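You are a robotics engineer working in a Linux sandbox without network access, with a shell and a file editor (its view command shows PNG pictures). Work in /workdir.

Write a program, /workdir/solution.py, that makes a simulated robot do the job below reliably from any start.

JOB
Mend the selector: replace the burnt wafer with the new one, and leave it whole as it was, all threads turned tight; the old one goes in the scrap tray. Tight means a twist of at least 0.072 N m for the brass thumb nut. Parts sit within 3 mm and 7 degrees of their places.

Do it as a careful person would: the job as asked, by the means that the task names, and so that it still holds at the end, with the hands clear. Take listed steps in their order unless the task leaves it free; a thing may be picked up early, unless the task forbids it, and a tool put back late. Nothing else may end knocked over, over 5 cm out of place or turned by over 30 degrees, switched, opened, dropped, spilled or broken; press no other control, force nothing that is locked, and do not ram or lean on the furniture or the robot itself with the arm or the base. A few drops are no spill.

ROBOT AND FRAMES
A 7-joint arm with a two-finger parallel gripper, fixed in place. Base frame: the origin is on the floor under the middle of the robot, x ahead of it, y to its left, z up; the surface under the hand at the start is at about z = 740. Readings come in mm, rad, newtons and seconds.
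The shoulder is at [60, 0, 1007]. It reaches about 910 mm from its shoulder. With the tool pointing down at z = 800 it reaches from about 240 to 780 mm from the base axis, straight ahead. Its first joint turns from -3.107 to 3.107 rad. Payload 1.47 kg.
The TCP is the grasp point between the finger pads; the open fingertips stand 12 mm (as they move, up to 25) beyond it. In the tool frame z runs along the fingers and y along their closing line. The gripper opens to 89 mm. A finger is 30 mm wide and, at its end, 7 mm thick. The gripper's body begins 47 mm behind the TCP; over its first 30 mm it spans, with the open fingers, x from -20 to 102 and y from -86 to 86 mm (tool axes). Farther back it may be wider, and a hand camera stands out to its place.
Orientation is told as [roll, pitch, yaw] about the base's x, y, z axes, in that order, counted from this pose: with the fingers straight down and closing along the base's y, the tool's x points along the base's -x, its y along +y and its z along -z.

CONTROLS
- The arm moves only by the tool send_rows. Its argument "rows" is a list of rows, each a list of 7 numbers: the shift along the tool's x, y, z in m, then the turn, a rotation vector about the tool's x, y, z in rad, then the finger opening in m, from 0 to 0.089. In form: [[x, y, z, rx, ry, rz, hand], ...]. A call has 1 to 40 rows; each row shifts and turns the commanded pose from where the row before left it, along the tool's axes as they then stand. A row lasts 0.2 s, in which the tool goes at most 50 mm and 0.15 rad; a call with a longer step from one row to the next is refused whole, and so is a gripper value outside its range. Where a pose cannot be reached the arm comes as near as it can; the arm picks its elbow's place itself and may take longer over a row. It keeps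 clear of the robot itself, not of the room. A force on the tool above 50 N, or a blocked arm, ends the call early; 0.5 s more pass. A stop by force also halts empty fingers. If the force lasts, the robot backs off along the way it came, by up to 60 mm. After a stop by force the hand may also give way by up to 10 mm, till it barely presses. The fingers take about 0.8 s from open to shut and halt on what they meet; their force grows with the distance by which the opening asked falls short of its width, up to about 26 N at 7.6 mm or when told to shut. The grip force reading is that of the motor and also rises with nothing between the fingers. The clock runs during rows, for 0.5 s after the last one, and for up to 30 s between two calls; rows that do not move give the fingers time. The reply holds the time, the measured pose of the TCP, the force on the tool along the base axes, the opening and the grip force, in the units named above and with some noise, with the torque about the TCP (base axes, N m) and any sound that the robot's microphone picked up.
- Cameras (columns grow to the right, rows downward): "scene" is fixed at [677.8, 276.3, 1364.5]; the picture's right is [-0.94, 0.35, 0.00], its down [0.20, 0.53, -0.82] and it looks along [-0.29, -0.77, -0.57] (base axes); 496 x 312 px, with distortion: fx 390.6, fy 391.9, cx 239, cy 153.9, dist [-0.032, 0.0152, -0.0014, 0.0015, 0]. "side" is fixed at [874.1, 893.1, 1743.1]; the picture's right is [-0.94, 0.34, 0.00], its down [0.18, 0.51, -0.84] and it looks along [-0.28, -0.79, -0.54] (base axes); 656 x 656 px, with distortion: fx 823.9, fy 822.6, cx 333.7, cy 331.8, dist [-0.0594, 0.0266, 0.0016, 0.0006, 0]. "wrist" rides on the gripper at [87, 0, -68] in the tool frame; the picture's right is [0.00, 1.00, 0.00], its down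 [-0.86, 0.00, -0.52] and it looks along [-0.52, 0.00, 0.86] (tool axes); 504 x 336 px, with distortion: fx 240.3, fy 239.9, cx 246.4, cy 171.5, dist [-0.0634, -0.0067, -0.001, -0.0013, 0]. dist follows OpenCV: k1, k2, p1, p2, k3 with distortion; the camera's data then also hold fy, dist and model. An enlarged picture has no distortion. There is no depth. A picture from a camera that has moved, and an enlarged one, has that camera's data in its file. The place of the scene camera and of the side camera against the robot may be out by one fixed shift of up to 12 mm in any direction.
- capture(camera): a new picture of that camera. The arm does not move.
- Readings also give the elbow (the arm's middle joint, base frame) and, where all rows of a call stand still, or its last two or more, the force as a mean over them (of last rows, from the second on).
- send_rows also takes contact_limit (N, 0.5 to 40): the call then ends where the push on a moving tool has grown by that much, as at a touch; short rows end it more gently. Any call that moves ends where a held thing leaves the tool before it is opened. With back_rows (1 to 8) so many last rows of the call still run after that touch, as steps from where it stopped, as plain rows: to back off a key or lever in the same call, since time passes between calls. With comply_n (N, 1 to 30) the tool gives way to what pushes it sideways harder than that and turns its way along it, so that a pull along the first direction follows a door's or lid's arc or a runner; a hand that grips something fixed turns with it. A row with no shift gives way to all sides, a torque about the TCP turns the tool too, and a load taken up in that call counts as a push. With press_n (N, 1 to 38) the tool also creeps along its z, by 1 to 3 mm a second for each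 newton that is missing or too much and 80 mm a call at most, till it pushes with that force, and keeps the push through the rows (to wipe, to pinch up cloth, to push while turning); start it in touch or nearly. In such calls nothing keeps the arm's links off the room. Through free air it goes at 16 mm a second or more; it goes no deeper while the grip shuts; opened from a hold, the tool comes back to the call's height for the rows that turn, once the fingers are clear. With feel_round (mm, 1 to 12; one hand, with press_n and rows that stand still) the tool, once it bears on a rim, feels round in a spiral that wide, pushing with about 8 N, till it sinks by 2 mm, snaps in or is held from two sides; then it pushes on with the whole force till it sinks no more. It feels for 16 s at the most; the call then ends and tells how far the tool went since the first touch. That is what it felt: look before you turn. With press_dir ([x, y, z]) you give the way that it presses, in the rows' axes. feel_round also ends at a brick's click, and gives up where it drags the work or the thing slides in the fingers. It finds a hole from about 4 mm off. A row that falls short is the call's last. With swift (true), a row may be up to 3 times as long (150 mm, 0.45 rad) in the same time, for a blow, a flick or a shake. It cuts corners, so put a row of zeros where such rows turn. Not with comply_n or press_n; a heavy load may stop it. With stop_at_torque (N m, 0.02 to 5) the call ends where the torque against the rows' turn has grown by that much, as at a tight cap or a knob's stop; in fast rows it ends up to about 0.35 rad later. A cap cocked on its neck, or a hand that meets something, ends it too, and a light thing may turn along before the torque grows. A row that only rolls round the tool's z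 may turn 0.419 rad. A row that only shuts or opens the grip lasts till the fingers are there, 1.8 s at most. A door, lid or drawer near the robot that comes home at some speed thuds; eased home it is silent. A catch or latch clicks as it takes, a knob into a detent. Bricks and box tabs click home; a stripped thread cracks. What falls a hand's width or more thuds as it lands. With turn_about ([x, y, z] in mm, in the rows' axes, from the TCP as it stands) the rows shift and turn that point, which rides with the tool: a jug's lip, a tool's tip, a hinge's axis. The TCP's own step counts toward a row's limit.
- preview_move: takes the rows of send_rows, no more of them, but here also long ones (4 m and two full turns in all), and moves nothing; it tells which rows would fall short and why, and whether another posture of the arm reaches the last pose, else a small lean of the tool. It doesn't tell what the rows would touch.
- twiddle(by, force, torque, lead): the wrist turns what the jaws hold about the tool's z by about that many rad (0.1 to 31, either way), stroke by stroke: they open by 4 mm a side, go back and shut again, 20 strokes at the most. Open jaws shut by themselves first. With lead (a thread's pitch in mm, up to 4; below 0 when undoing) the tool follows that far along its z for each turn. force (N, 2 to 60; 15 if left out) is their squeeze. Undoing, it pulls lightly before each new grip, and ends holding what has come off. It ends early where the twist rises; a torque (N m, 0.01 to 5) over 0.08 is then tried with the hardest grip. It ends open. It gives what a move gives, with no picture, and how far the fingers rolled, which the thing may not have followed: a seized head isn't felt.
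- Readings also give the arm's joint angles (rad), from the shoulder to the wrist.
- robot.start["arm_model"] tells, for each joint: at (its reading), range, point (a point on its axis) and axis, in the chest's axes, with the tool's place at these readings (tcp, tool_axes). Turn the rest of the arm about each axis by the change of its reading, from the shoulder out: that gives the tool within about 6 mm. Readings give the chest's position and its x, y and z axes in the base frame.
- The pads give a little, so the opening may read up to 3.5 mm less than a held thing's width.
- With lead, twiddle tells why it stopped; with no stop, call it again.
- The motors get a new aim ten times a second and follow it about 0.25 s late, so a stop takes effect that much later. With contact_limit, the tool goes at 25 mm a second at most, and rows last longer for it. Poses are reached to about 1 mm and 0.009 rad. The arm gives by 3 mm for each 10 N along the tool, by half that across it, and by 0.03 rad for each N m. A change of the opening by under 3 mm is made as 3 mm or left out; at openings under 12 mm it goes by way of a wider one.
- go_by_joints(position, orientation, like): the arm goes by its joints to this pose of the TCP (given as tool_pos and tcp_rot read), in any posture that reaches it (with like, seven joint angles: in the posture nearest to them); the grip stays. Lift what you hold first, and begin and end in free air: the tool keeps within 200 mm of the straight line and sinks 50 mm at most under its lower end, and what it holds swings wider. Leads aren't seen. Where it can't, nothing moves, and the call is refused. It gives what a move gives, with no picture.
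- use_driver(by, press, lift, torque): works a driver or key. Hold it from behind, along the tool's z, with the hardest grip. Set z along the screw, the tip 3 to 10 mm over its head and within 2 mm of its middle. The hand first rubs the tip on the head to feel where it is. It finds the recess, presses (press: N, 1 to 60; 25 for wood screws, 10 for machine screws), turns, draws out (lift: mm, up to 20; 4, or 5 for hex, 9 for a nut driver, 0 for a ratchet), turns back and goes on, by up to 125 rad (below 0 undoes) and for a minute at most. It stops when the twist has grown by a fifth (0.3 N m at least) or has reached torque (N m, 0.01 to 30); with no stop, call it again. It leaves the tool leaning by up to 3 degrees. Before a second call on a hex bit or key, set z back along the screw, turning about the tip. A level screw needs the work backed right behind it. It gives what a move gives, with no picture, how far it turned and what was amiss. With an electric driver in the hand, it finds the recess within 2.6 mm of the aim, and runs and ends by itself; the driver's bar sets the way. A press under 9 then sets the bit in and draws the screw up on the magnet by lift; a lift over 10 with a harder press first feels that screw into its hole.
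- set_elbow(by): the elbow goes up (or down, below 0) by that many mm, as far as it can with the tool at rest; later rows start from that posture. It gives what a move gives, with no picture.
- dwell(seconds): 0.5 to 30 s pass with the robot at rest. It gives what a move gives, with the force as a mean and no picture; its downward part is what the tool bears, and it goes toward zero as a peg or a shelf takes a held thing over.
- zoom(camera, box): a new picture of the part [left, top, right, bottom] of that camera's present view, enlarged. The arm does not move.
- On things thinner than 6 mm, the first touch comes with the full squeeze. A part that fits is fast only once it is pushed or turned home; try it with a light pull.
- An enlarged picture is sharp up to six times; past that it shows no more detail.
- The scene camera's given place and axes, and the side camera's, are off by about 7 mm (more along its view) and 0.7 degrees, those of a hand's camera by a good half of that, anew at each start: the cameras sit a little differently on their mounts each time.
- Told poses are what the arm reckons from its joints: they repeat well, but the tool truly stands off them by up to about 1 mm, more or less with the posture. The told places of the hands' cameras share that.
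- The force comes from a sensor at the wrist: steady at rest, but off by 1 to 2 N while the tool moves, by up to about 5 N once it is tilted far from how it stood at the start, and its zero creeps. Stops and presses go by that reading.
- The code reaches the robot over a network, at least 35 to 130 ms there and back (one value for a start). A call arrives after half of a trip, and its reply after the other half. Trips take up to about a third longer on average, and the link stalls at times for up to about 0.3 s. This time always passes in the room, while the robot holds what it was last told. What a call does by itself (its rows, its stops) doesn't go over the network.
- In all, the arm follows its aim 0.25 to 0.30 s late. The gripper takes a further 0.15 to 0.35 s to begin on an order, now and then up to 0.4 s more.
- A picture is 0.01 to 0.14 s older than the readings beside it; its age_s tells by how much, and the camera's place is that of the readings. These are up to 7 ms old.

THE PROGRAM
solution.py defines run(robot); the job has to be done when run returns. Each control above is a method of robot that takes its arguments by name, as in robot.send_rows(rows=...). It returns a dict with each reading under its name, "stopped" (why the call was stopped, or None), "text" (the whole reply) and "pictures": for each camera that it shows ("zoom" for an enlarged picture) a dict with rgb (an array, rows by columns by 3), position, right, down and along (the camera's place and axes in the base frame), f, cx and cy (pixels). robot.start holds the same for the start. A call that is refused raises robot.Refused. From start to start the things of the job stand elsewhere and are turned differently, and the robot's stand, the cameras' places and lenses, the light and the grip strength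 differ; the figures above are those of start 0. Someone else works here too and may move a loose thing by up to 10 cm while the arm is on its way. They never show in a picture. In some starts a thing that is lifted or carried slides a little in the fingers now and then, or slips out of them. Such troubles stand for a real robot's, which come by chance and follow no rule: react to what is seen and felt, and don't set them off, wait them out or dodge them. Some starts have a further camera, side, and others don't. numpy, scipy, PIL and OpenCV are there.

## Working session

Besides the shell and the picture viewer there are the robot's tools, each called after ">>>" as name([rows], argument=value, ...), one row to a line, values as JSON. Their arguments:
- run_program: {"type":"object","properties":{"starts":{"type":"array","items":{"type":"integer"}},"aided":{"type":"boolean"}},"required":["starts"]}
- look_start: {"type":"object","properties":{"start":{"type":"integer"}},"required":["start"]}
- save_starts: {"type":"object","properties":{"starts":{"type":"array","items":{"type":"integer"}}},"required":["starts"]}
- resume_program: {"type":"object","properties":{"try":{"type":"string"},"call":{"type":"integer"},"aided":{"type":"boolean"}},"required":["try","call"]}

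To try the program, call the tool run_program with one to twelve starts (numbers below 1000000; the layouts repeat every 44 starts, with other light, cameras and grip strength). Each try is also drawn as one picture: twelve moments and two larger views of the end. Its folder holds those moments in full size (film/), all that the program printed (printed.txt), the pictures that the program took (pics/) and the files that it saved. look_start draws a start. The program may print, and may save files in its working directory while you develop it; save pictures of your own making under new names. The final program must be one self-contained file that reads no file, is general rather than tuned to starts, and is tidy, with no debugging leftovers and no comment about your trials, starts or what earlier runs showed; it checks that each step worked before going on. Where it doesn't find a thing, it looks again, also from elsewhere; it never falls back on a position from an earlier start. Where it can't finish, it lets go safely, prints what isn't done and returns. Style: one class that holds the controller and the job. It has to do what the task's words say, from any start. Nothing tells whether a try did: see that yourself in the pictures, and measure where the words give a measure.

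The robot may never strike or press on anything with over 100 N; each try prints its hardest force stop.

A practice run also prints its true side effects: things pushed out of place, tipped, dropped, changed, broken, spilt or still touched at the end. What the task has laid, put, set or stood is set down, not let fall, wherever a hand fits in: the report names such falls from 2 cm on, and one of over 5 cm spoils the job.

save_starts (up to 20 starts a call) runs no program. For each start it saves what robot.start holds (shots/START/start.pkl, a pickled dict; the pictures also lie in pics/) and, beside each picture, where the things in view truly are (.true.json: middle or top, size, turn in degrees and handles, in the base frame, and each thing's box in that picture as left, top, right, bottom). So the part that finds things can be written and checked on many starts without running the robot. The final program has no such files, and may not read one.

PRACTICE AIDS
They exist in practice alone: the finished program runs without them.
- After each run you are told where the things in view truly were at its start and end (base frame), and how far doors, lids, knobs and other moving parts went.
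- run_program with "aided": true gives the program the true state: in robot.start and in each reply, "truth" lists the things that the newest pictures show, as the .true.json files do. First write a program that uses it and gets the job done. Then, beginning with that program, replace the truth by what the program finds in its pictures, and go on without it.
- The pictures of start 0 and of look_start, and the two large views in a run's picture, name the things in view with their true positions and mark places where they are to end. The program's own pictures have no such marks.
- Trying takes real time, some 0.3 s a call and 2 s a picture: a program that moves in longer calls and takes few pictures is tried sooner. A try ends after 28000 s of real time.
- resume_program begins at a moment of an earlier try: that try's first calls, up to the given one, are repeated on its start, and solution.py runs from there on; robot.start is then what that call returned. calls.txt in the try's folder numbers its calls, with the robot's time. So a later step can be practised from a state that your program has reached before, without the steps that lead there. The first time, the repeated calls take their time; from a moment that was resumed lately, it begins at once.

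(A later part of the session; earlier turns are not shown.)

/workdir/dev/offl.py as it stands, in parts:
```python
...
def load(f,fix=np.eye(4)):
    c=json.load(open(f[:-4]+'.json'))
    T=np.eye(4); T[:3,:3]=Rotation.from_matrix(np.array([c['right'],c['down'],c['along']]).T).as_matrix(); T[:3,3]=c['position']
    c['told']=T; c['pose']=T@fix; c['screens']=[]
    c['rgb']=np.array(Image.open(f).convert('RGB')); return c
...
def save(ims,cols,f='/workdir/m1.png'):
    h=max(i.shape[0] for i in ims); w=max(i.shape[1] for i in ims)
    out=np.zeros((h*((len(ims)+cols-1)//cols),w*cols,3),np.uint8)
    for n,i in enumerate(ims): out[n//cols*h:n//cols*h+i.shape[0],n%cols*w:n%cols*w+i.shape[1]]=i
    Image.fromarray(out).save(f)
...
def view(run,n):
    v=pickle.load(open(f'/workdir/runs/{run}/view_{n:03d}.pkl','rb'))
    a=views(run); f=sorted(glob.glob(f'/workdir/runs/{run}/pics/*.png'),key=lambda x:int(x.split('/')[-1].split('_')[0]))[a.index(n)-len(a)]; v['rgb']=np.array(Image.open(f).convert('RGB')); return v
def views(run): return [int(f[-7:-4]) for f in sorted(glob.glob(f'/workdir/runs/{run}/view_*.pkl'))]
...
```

```bash
cd /workdir/runs; for r in 116 124; do echo "=== $r"; sed -n '/STEP 7/,$p' 031_start$r/log.txt | grep -v "spacer \[ *-\?3[123]\. *-\?[01]\." | grep -vE "REST 1|view_from|TEXT|press<draw|FIT (fit_sel|check)" | cut -c1-150 | awk '!/FIT/ || ++n%2==0' | head -95; done
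```

```text
=== 116
== STEP 7 scrap ['burnt wafer'] at call 186 cpu 44 real 1002
187 t432 move<travel<go_over_seat (-9.85 0.29 169.16 | -0.1 -0.2 -0.2) F0.1,0.5,-0.1  Mz0.000 o66.5/0 j7 1.75 
189 t434 move<travel<reach_for (0.55 -0.22 140.19 | -0.1 -0.2 -0.2) F-0.1,0.4,-0.4  Mz-0.010 o66.5/0 j7 1.74 
190 t437 move<reach_for<take (0.41 -0.08 95.79 | -0.0 -0.2 -0.2) F0.1,0.2,-0.1  Mz-0.010 o66.5/0 j7 1.74 
191 t439 take<pick_up<scrap (0.41 -0.08 96.09 | -0.0 -0.2 -0.2) F-0.1,0.2,-0.2 m-0.1 Mz0.000 o49.9/28 j7 1.74 
192 t442 move<lift<lift_off_posts (-0.16 0.06 145.09 | -0.0 -0.2 -0.2) F-0.1,0.7,-1.0  Mz-0.010 o49.9/27 j7 1.73 
      INJECTED DROP burnt wafer
      TRUTH switch spacer [  -8. -124.    9.] yaw 74 tilt 0
      TRUTH burnt wafer [ -56. -147.   12.] yaw 65 tilt 18
193 t447 move<travel<look_closely (-184.63 13.30 168.29 | -0.2 -0.3 -16.1) F0.2,0.4,-0.1 m-0.1 Mz-0.010 o0.0/23 j7 2.24 held thing left the tool (INJE
!!  Setback('the burnt wafer slipped out of the fingers') 
== STEP 7 scrap ['burnt wafer'] at call 193 cpu 44 real 1033
    201 REST 2 burnt wafer [-277.9   87.9   36.1] tilt 74 q0.24
    203 REST 2 burnt wafer [-266.    58.3   33.2] tilt 61 q0.21
    211 REST 2 burnt wafer [-246.1    2.2   44. ] tilt 63 q0.22
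    224 REST 2 burnt wafer [ -55.3 -146.4   10.8] tilt 18 q0.84
225 t525 move<travel<reach_for (-55.73 -146.07 93.75 | 0.1 0.2 0.3) F-0.4,0.5,0.1  Mz0.000 o2.3/0 j7 1.88 
226 t528 move<reach_for<draw_clear (-55.66 -146.00 49.05 | 0.2 0.2 0.3) F-0.2,0.2,0.1  Mz0.000 o2.3/0 j7 1.90 
227 t530 move<draw_clear<pick_up_loose (-55.31 -145.79 44.55 | 0.1 0.2 0.3) F-0.1,0.4,0.2  Mz0.000 o2.3/0 j7 1.90 row 7: the force on the tool changed
      TRUTH switch spacer [   0. -124.    9.] yaw 78 tilt 0
      TRUTH scale plate [  33. -203.    2.] yaw -4 tilt 0
      TRUTH brass thumb nut [ -83. -149.    9.] yaw -117 tilt 53
      TRUTH burnt wafer [ -30. -157.    3.] yaw 65 tilt 0
231 t538 move<draw_clear<pick_up_loose (-12.76 -170.01 77.75 | 0.4 0.1 0.3) F-0.1,0.4,-0.2  Mz-0.010 o2.1/0 j7 1.78 
!!  Setback('the burnt wafer lay where it could not be gripped') 
== STEP 7 scrap ['burnt wafer'] at call 231 cpu 91 real 1204
232 t541 move<travel<look_closely (-81.05 -149.44 90.45 | -0.2 0.0 -0.1) F-0.1,0.4,0.2  Mz0.000 o26.9/0 j7 1.94 
    233 FIT fit_lying<look_closely<locate nut (-77.72 -151.74 0.00 | 0.0 0.0 -0.0) q0.28 hand [ 3.13  1.77 89.91] [0.23 0.05 0.06]
    241 REST 2 left thumb nut [ -82.8 -149.2    9.1] tilt 53 q0.50
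242 t556 move<travel<look_closely (9.50 -190.03 79.97 | 0.0 0.0 -0.0) F-0.4,0.4,-0.1  Mz0.000 o68.1/0 j7 1.74 
    243 FIT fit_lying<look_closely<locate plate (9.34 -201.98 0.00 | 0.0 0.0 -3.9) q0.38 hand [-0.1  12.18 79.87] [-0.03  0.04 -3.89]
    250 REST 2 scale plate [  35.7 -203.8    2.4] tilt 0 q0.95
251 t572 move<travel<look_closely (35.73 -203.70 79.70 | -0.2 -0.1 -4.0) F-0.2,0.4,-0.2  Mz-0.010 o68.1/0 j7 1.72 
    252 FIT fit_lying<look_closely<locate plate (34.72 -204.24 0.00 | 0.0 0.0 -3.9) q0.94 hand [-0.92 -0.07 80.12] [ 0.11  0.12 -0.02]
253 t574 move<travel<look_closely (39.47 -124.79 90.12 | 0.0 0.0 -0.0) F-0.3,0.3,-0.4  Mz0.000 o26.5/0 j7 1.69 
    254 FIT fit_lying<look_closely<locate spacer (39.24 -124.72 0.00 | 0.0 0.0 -0.0) q0.76 hand [-0.36  0.19 90.04] [-0.07 -0.02  0.03]
255 t576 move<travel<look_closely (-25.72 -125.73 90.52 | 0.1 0.0 -0.0) F-0.4,0.5,0.1  Mz0.000 o26.5/0 j7 1.84 
    256 FIT fit_lying<look_closely<locate spacer (-16.86 -126.37 0.00 | 0.0 0.0 -0.0) q0.22 hand [ 8.74  0.87 90.84] [-0.12 -0.03  0.02]
    262 REST 2 left spacer [   1.5 -123.7    8.8] tilt 1 q0.66
263 t586 move<travel<look_closely (2.00 -123.35 90.34 | 0.0 0.1 0.0) F-0.2,0.5,0.0  Mz-0.010 o25.5/0 j7 1.77 
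    264 FIT fit_lying<look_closely<locate spacer (0.59 -123.93 0.00 | 0.0 0.0 -0.0) q0.69 hand [-0.98  0.51 90.52] [-0.07 -0.12 -0.1 ]
    271 REST 2 burnt wafer [ -28.6 -158.8    3. ] tilt 0 q0.81
272 t600 move<travel<look_closely (-28.48 -158.75 80.28 | 0.1 0.3 64.8) F-0.3,0.6,0.0  Mz0.000 o66.0/0 j7 0.71 
    273 FIT fit_lying<look_closely<locate wafer (-29.33 -158.69 0.00 | 0.0 0.0 64.9) q0.81 hand [ 0.07 -0.64 80.27] [-0.08 -0.26 -0.02]
274 t604 move<travel<reach_for (-29.83 -159.38 80.59 | 0.1 0.0 0.0) F-0.1,0.5,0.0  Mz-0.010 o2.8/0 j7 1.84 
275 t607 move<reach_for<draw_clear (-29.47 -158.89 35.19 | 0.1 0.0 0.0) F-0.1,0.4,-0.2  Mz0.000 o2.8/0 j7 1.87 
276 t609 move<draw_clear<pick_up_loose (-29.62 -158.60 31.09 | 0.1 0.0 0.0) F-0.1,0.4,0.0  Mz-0.010 o2.8/0 j7 1.88 row 6: the force on the tool change
      TRUTH scale plate [  71. -230.    2.] yaw -5 tilt 0
      TRUTH brass thumb nut [ 130. -222.    7.] yaw 144 tilt 0
      TRUTH burnt wafer [   5. -191.    3.] yaw 65 tilt 0
279 t617 move<draw_clear<pick_up_loose (6.06 -194.34 76.09 | 0.0 0.0 0.0) F-0.3,0.3,-0.3  Mz-0.010 o2.1/0 j7 1.74 
!!  Setback('the burnt wafer lay where it could not be gripped') 
== STEP 7 scrap ['burnt wafer'] at call 279 cpu 112 real 1346
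280 t619 move<travel<look_closely (34.55 -204.34 79.49 | -0.2 0.1 -3.9) F0.1,0.3,-0.1  Mz0.000 o68.3/0 j7 1.71 
    281 FIT fit_lying<look_closely<locate plate (24.53 -203.76 0.00 | 0.0 0.0 177.7) q0.11 hand [-9.84 -0.31 79.69] [  -0.18    0.13 -178.47]
    288 REST 2 scale plate [  72.6 -229.7    2.1] tilt 0 q0.94
289 t635 move<travel<look_closely (72.64 -229.77 79.67 | -0.3 0.1 -5.1) F-0.1,0.6,-0.3  Mz0.000 o68.1/0 j7 1.63 
    290 FIT fit_lying<look_closely<locate plate (71.82 -229.38 0.00 | 0.0 0.0 -5.1) q0.94 hand [-0.88 -0.46 79.82] [ 0.24 -0.05 -0.06]
291 t638 move<travel<look_closely (0.18 -123.92 90.46 | 0.1 0.0 0.3) F-0.2,-0.1,-0.1  Mz0.000 o25.5/0 j7 1.77 
    292 FIT fit_lying<look_closely<locate spacer (2.20 -123.29 0.00 | 0.0 0.0 -0.0) q0.76 hand [ 1.96 -0.64 90.3 ] [-0.14 -0.04 -0.28]
293 t641 move<travel<look_closely (6.27 -194.42 79.76 | 0.1 0.2 65.2) F-0.3,0.4,-0.1  Mz0.000 o65.5/0 j7 0.59 
    294 FIT fit_lying<look_closely<locate wafer (4.16 -190.50 0.00 | 0.0 0.0 65.2) q0.83 hand [ 2.98 -3.43 79.94] [-0.12 -0.12  0.04]
295 t646 move<travel<reach_for (3.66 -191.10 80.27 | 0.0 0.0 0.2) F-0.3,0.3,-0.3  Mz-0.010 o2.3/0 j7 1.76 
296 t649 move<reach_for<draw_clear (4.09 -190.54 35.57 | 0.0 0.0 0.2) F-0.3,0.7,-0.2  Mz0.000 o2.3/0 j7 1.81 
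297 t651 move<draw_clear<pick_up_loose (4.09 -189.97 30.97 | 0.0 0.0 0.2) F-0.1,0.4,0.0  Mz0.000 o2.3/0 j7 1.82 row 7: the force on the tool changed b
      TRUTH burnt wafer [ -39. -179.    3.] yaw 65 tilt 0
300 t659 move<draw_clear<pick_up_loose (-43.84 -177.34 76.27 | -0.1 0.1 -0.1) F-0.1,0.3,-0.6  Mz0.000 o2.1/0 j7 1.88 
!!  Setback('the burnt wafer lay where it could not be gripped') 
== STEP 7 scrap ['burnt wafer'] at call 300 cpu 120 real 1407
301 t661 move<travel<look_closely (-85.88 -213.93 90.07 | -0.2 0.1 -0.1) F-0.1,0.5,-0.1  Mz0.010 o40.0/0 j7 1.95 
    302 FIT fit_lying<look_closely<locate knob (-85.77 -213.98 0.00 | 0.0 0.0 -0.3) q0.63 hand [ 0.11 -0.2  90.13] [ 0.13 -0.11 -0.25]
    310 REST 2 left thumb nut [ -83.  -149.4    9.3] tilt 53 q0.52
311 t677 move<travel<look_closely (2.73 -123.22 89.99 | 0.0 0.0 -0.1) F0.0,0.1,-0.1  Mz0.000 o25.5/0 j7 1.77 
    312 FIT fit_lying<look_closely<locate spacer (2.20 -123.12 0.00 | 0.0 0.0 -0.0) q0.73 hand [-0.56 -0.07 90.18] [0.01 0.   0.03]
313 t681 move<travel<look_closely (-44.19 -178.26 79.59 | 0.1 0.0 65.4) F-0.4,0.4,-0.2  Mz0.000 o65.5/0 j7 0.76 
    314 FIT fit_lying<look_closely<locate wafer (-38.85 -177.93 0.00 | 0.0 0.0 65.4) q0.83 hand [ 2.49  4.92 79.69] [-0.13 -0.01  0.14]
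315 t685 move<travel<reach_for (-38.32 -177.63 80.99 | 0.0 0.1 0.0) F-0.2,0.4,-0.2  Mz0.000 o2.3/0 j7 1.88 
316 t688 move<reach_for<draw_clear (-39.03 -177.63 35.79 | 0.0 0.1 0.0) F0.1,-0.1,-0.2  Mz0.000 o2.3/0 j7 1.93 
317 t690 move<draw_clear<pick_up_loose (-38.89 -177.20 31.29 | 0.0 0.1 0.0) F-0.4,0.4,-0.3  Mz0.000 o0.0/6 j7 1.93 row 7: the force on the tool change
      TRUTH scale plate [  74. -231.    2.] yaw -6 tilt 0
      TRUTH burnt wafer [   2. -201.    3.] yaw 65 tilt 0
320 t698 move<draw_clear<pick_up_loose (3.44 -203.19 74.99 | 0.1 0.0 0.0) F-0.2,0.1,-0.5  Mz-0.010 o1.6/0 j7 1.75 
!!  Setback('the burnt wafer lay where it could not be gripped') 
== STEP 7 scrap ['burnt wafer'] at call 320 cpu 128 real 1463
321 t700 move<travel<look_closely (71.44 -229.70 78.49 | 0.1 0.1 -4.9) F0.1,0.1,-0.4  Mz0.000 o68.1/0 j7 1.63 
    322 FIT fit_lying<look_closely<locate plate (74.49 -231.43 0.00 | 0.0 0.0 -5.6) q0.92 hand [ 3.33  1.5  78.4 ] [-0.15 -0.09 -0.66]
323 t704 move<travel<look_closely (4.29 -204.04 78.79 | -0.1 0.0 65.5) F-0.2,0.4,-0.4  Mz0.000 o64.9/0 j7 0.60 
    324 FIT fit_lying<look_closely<locate wafer (3.14 -201.84 0.00 | 0.0 0.0 65.2) q0.82 hand [ 1.18 -1.88 78.94] [ 0.04  0.02 -0.21]
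325 t708 move<travel<reach_for (2.81 -201.70 80.19 | 0.1 0.0 -0.1) F-0.2,0.2,0.0  Mz0.000 o1.2/0 j7 1.74 
326 t711 move<reach_for<draw_clear (3.37 -201.85 35.39 | 0.1 0.0 0.0) F-0.3,0.1,-0.5  Mz0.000 o1.2/0 j7 1.80 
327 t713 move<draw_clear<pick_up_loose (3.37 -201.85 30.99 | 0.1 0.0 0.0) F-0.4,0.2,-0.5  Mz0.010 o1.2/0 j7 1.81 row 6: the force on the tool changed 
      TRUTH burnt wafer [ -38. -174.    3.] yaw 65 tilt 0
330 t721 move<draw_clear<pick_up_loose (-39.17 -176.07 76.49 | 0.2 0.0 0.0) F-0.3,0.1,-0.8  Mz0.000 o1.2/0 j7 1.86 
!!  Setback('the burnt wafer lay where it could not be gripped') 
== STEP 7 scrap ['burnt wafer'] at call 330 cpu 129 real 1495
=== 124
== STEP 7 scrap ['burnt wafer'] at call 147 cpu 25 real 823
148 t352 move<travel<go_over_seat (-9.89 -0.30 169.50 | -0.2 0.1 -0.2) F0.6,-0.3,0.4  Mz0.000 o66.2/0 j7 1.72 
150 t353 move<travel<reach_for (0.22 -0.43 140.20 | -0.2 0.2 -0.2) F0.4,-0.2,0.2  Mz0.000 o66.2/0 j7 1.71 
151 t356 move<reach_for<take (0.30 -0.36 95.20 | -0.2 0.1 -0.2) F0.4,-0.4,0.2  Mz0.000 o66.2/0 j7 1.71 
152 t358 take<pick_up<scrap (0.23 -0.29 95.50 | -0.2 0.2 -0.2) F0.6,-0.4,0.4 m0.3 Mz0.000 o50.0/27 j7 1.71 
153 t361 move<lift<lift_off_posts (0.09 -0.00 145.30 | -0.2 0.2 -0.2) F0.4,-0.5,-0.1  Mz0.000 o50.0/26 j7 1.70 
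      INJECTED DROP burnt wafer
      TRUTH burnt wafer [-158.  -91.    7.] yaw -84 tilt 180
154 t366 move<travel<look_closely (-161.43 -93.91 168.90 | -0.3 0.2 -6.6) F0.6,-0.2,0.1 m0.2 Mz0.000 o0.0/21 j7 2.10 held thing left the tool (INJECTE
!!  Setback('the burnt wafer slipped out of the fingers') 
== STEP 7 scrap ['burnt wafer'] at call 154 cpu 25 real 858
    161 REST 2 burnt wafer [-156.4  -91.6    6.6] tilt 1 q0.82
162 t382 move<travel<reach_for (-155.54 -92.09 83.36 | 0.1 -0.3 -0.0) F0.5,-0.2,0.5  Mz0.010 o2.9/0 j7 2.00 
      TRUTH burnt wafer [-183. -130.    7.] yaw -84 tilt 180
163 t385 move<reach_for<draw_clear (-155.76 -92.30 38.86 | 0.1 -0.3 -0.0) F0.4,-0.1,0.3  Mz0.000 o2.9/0 j7 2.02 
164 t388 move<draw_clear<pick_up_loose (-155.82 -91.52 28.56 | 0.1 -0.3 -0.0) F0.5,-0.4,0.8  Mz0.010 o2.9/0 j7 2.02 row 13: the force on the tool chan
      TRUTH burnt wafer [-171. -174.    7.] yaw -84 tilt 180
      TRUTH scrap tray [-154. -153.   12.] yaw -8 tilt 0
167 t396 move<draw_clear<pick_up_loose (-141.90 -139.62 73.06 | 0.1 0.0 0.1) F0.6,-0.4,0.2  Mz0.010 o1.4/0 j7 2.01 
!!  Setback('the burnt wafer lay where it could not be gripped') 
== STEP 7 scrap ['burnt wafer'] at call 167 cpu 32 real 916
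    174 REST 2 burnt wafer [-170.5 -176.5    6.4] tilt 1 q0.80
175 t411 move<travel<reach_for (-170.46 -176.59 102.28 | -0.1 0.0 -0.1) F0.5,-0.1,0.1  Mz0.000 o1.4/0 j7 2.08 
176 t414 move<reach_for<draw_clear (-170.25 -176.24 56.98 | -0.1 0.0 0.1) F0.5,-0.4,0.6  Mz0.010 o1.4/0 j7 2.09 
177 t418 move<draw_clear<pick_up_loose (-170.18 -176.17 38.78 | -0.1 0.0 -0.0) F0.6,-0.2,0.5  Mz0.000 o1.4/0 j7 2.10 
      TRUTH burnt wafer [-130. -176.    7.] yaw -84 tilt 180
181 t427 move<draw_clear<pick_up_loose (-121.60 -176.26 80.58 | 0.4 0.1 -0.1) F0.4,-0.4,0.4  Mz0.000 o2.2/0 j7 1.98 
!!  Setback('the burnt wafer lay where it could not be gripped') 
== STEP 7 scrap ['burnt wafer'] at call 181 cpu 38 real 973
182 t429 move<travel<look_closely (-71.15 -216.66 89.38 | 0.0 0.0 -0.0) F0.4,-0.1,0.4  Mz0.000 o26.6/0 j7 1.87 
    183 FIT fit_lying<look_closely<locate nut (-70.84 -215.85 0.00 | 0.0 0.0 -0.0) q0.64 hand [ 0.23 -1.06 89.39] [ 0.01  0.06 -0.  ]
184 t431 move<travel<look_closely (-70.52 -160.10 90.58 | 0.0 0.0 -0.0) F0.4,-0.0,0.6  Mz0.000 o26.6/0 j7 1.87 
    185 FIT fit_lying<look_closely<locate spacer (-70.79 -160.58 0.00 | 0.0 0.0 -0.0) q0.73 hand [-0.35  0.61 90.83] [-0.03  0.04  0.04]
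    192 REST 2 burnt wafer [-128.5 -176.9    7.3] tilt 2 q0.83
193 t447 move<travel<reach_for (-128.32 -176.89 103.09 | -0.1 0.1 -0.1) F0.4,-0.3,0.5  Mz0.000 o2.2/0 j7 1.98 
194 t450 move<reach_for<draw_clear (-128.33 -177.03 57.99 | -0.1 0.1 -0.1) F0.4,-0.1,0.5  Mz0.010 o2.2/0 j7 2.00 
195 t454 move<draw_clear<pick_up_loose (-128.25 -176.82 40.29 | 0.0 0.1 -0.1) F0.5,-0.2,0.4  Mz0.010 o2.2/0 j7 2.00 
      TRUTH switch spacer [ -56. -161.    9.] yaw -8 tilt 0
      TRUTH brass thumb nut [ -61. -216.    7.] yaw -38 tilt 0
      TRUTH burnt wafer [ -94. -165.    7.] yaw -84 tilt 180
      TRUTH scrap tray [-126. -147.   12.] yaw -8 tilt 0
198 t461 move<draw_clear<pick_up_loose (-80.80 -163.67 78.69 | 0.2 0.2 -0.0) F0.6,-0.1,0.2  Mz-0.010 o1.4/0 j7 1.88 
!!  Setback('the burnt wafer lay where it could not be gripped') 
== STEP 7 scrap ['burnt wafer'] at call 198 cpu 45 real 1037
199 t464 move<travel<look_closely (-70.51 -215.92 88.89 | 0.0 -0.1 -0.0) F0.4,-0.1,0.5  Mz0.010 o26.6/0 j7 1.87 
    200 FIT fit_lying<look_closely<locate nut (-59.64 -216.54 0.00 | 0.0 0.0 -0.0) q0.55 hand [10.89  0.46 88.99] [0.01 0.15 0.07]
201 t466 move<travel<look_closely (-70.31 -160.34 90.18 | -0.0 -0.1 -0.1) F0.4,-0.6,0.8  Mz0.010 o26.6/0 j7 1.86 
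    202 FIT fit_lying<look_closely<locate spacer (-62.67 -161.77 0.00 | 0.0 0.0 -0.0) q0.21 hand [ 7.73  1.45 90.21] [-0.04  0.12  0.09]
    210 REST 2 right spacer [ -54.3 -161.1    9.1] tilt 2 q0.63
211 t476 move<travel<look_closely (-54.43 -161.36 89.95 | 0.0 0.1 -0.3) F0.5,-0.4,0.6  Mz0.000 o25.9/0 j7 1.82 
    212 FIT fit_lying<look_closely<locate spacer (-54.91 -161.24 0.00 | 0.0 0.0 -0.0) q0.66 hand [-0.62 -0.06 90.12] [ 0.02 -0.06  0.2 ]
    219 REST 2 burnt wafer [ -92.3 -167.1    6. ] tilt 1 q0.82
220 t490 move<travel<reach_for (-91.53 -167.35 83.49 | -0.2 0.0 60.0) F0.4,-0.4,0.6  Mz0.010 o1.1/0 j7 0.89 
221 t493 move<reach_for<draw_clear (-91.95 -167.07 38.39 | -0.1 -0.1 60.0) F0.4,-0.1,0.6  Mz0.010 o1.1/0 j7 0.92 
222 t495 move<draw_clear<pick_up_loose (-91.88 -166.85 34.19 | -0.1 -0.1 60.0) F0.6,-0.1,0.6  Mz0.000 o1.1/0 j7 0.92 row 7: the force on the tool chan
      TRUTH switch spacer [ -19. -167.    9.] yaw -6 tilt 0
      TRUTH scale plate [  25. -128.    2.] yaw -6 tilt 0
      TRUTH brass thumb nut [ -23. -222.    7.] yaw -36 tilt 0
      TRUTH burnt wafer [ -57. -173.    7.] yaw -83 tilt 180
      TRUTH scrap tray [ -89. -156.   12.] yaw -6 tilt 0
      TRUTH switch spacer [ -17. -167.    9.] yaw -6 tilt 0
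      TRUTH brass thumb nut [ -20. -222.    7.] yaw -36 tilt 0
      TRUTH burnt wafer [ -55. -175.    7.] yaw -83 tilt 180
      TRUTH scrap tray [ -87. -158.   12.] yaw -6 tilt 0
225 t503 move<draw_clear<pick_up_loose (-44.22 -179.24 79.19 | 0.1 0.0 59.8) F0.4,-0.3,0.2  Mz-0.010 o2.2/0 j7 0.80 
!!  Setback('the burnt wafer lay where it could not be gripped') 
== STEP 7 scrap ['burnt wafer'] at call 225 cpu 54 real 1111
226 t506 move<travel<look_closely (9.29 -216.06 89.99 | 0.1 0.1 0.7) F0.7,-0.6,0.3  Mz0.000 o40.0/0 j7 1.67 
    227 FIT fit_lying<look_closely<locate knob (9.88 -216.03 0.00 | 0.0 0.0 -3.1) q0.61 hand [ 0.79  0.29 89.97] [-0.12 -0.06 -3.74]
228 t508 move<travel<look_closely (-59.66 -216.26 89.70 | -0.1 0.1 0.1) F0.5,-0.2,0.5  Mz-0.010 o26.6/0 j7 1.85 
    229 FIT fit_lying<look_closely<locate nut (-51.95 -219.23 0.00 | 0.0 0.0 -0.0) q0.10 hand [ 7.99  2.49 89.64] [ 0.11 -0.1  -0.09]
    234 REST 2 left thumb nut [ -19.8 -223.6    7.8] tilt 9 q0.77
235 t521 move<travel<look_closely (-20.39 -223.45 89.81 | -0.1 -0.1 -0.1) F0.4,-0.1,0.4  Mz0.000 o26.6/0 j7 1.77 
    236 FIT fit_lying<look_closely<locate nut (-20.00 -222.92 0.00 | 0.0 0.0 -0.0) q0.53 hand [ 0.17 -0.59 90.01] [ 0.1   0.13 -0.01]
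237 t523 move<travel<look_closely (-54.94 -161.01 89.81 | -0.1 -0.1 0.0) F0.4,-0.0,0.4  Mz-0.010 o26.6/0 j7 1.84 
    238 FIT fit_lying<look_closely<locate spacer (-58.33 -164.15 0.00 | 0.0 0.0 -0.0) q0.20 hand [-3.65  2.67 89.89] [ 0.13  0.14 -0.04]
    246 REST 2 right spacer [ -16.3 -167.3    8.9] tilt 2 q0.59
247 t533 move<travel<look_closely (-16.16 -167.55 90.33 | 0.0 -0.1 0.0) F0.3,-0.1,0.4  Mz0.000 o25.6/0 j7 1.76 
    248 FIT fit_lying<look_closely<locate spacer (-16.49 -167.26 0.00 | 0.0 0.0 -0.0) q0.63 hand [-0.54 -0.05 90.36] [-0.    0.12 -0.1 ]
    255 REST 2 burnt wafer [ -54.1 -175.1    6.6] tilt 1 q0.81
256 t548 move<travel<reach_for (-53.81 -175.24 84.34 | 0.1 0.0 0.1) F0.4,-0.0,0.5  Mz0.000 o2.5/0 j7 1.85 
257 t551 move<reach_for<draw_clear (-53.45 -174.47 39.14 | 0.1 0.0 0.1) F0.2,-0.1,0.5  Mz0.000 o2.5/0 j7 1.86 
258 t553 move<draw_clear<pick_up_loose (-53.87 -174.04 34.34 | 0.1 0.0 0.1) F0.5,-0.4,0.9  Mz0.000 o2.5/0 j7 1.86 row 8: the force on the tool changed
      TRUTH burnt wafer [ -78. -204.    7.] yaw -82 tilt 180
      TRUTH scrap tray [ -97. -171.   12.] yaw -7 tilt 0
261 t561 move<draw_clear<pick_up_loose (-79.95 -217.51 80.34 | 0.0 0.0 -0.0) F0.2,0.2,0.3  Mz-0.010 o2.2/0 j7 1.90 
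!!  Setback('the burnt wafer lay where it could not be gripped') 
== STEP 7 scrap ['burnt wafer'] at call 261 cpu 67 real 1223
262 t563 move<travel<look_closely (-20.09 -223.18 89.24 | -0.1 0.0 -0.0) F0.2,-0.1,0.8  Mz0.000 o26.6/0 j7 1.75 
    263 FIT fit_lying<look_closely<locate nut (-19.71 -223.30 0.00 | 0.0 0.0 -0.0) q0.53 hand [-0.02 -0.35 89.16] [0.09 0.07 0.03]
    270 REST 2 burnt wafer [ -77.2 -205.2    7.2] tilt 2 q0.82
271 t576 move<travel<reach_for (-76.58 -209.28 72.13 | -0.1 0.0 97.3) F0.5,-0.2,0.6  Mz0.000 o65.9/0 j7 0.22 
272 t578 move<reach_for<take (-77.21 -208.79 44.33 | -0.1 0.0 97.3) F-0.0,-0.3,1.4  Mz-0.010 o65.9/0 j7 0.24 row 9: the force on the tool changed by a
273 t579 back_away<reach_for<take (-77.00 -208.72 44.33 | -0.1 0.0 97.3) F-0.1,-0.1,1.4 m1.4 Mz-0.010 o65.9/0 j7 0.24 
274 t580 move<back_away<reach_for (-76.94 -209.92 89.03 | -0.1 0.0 97.3) F0.2,-0.2,-0.1  Mz0.000 o65.9/0 j7 0.21 
```

```bash
cd /workdir/dev; rm -f ../m1.png; python3 - <<'E'
from offl import *
ims=[]
for run in ('031_start116','031_start124'):
    k=0
    for n in views(run):
        v=pickle.load(open(f'/workdir/runs/{run}/view_{n:03d}.pkl','rb'))
        if v['stack']==0 and ('confirm' in v['where'] or 'look_closely' in v['where']) and k<12:
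            v=view(run,n); im=cv2.resize(v['rgb'],None,fx=.75,fy=.75); cv2.putText(im,run[-3:]+' '+str(n),(5,20),0,0.7,(255,255,0),2); ims.append(im); k+=1
save(ims,4)
E
```

```text
(no output)
```

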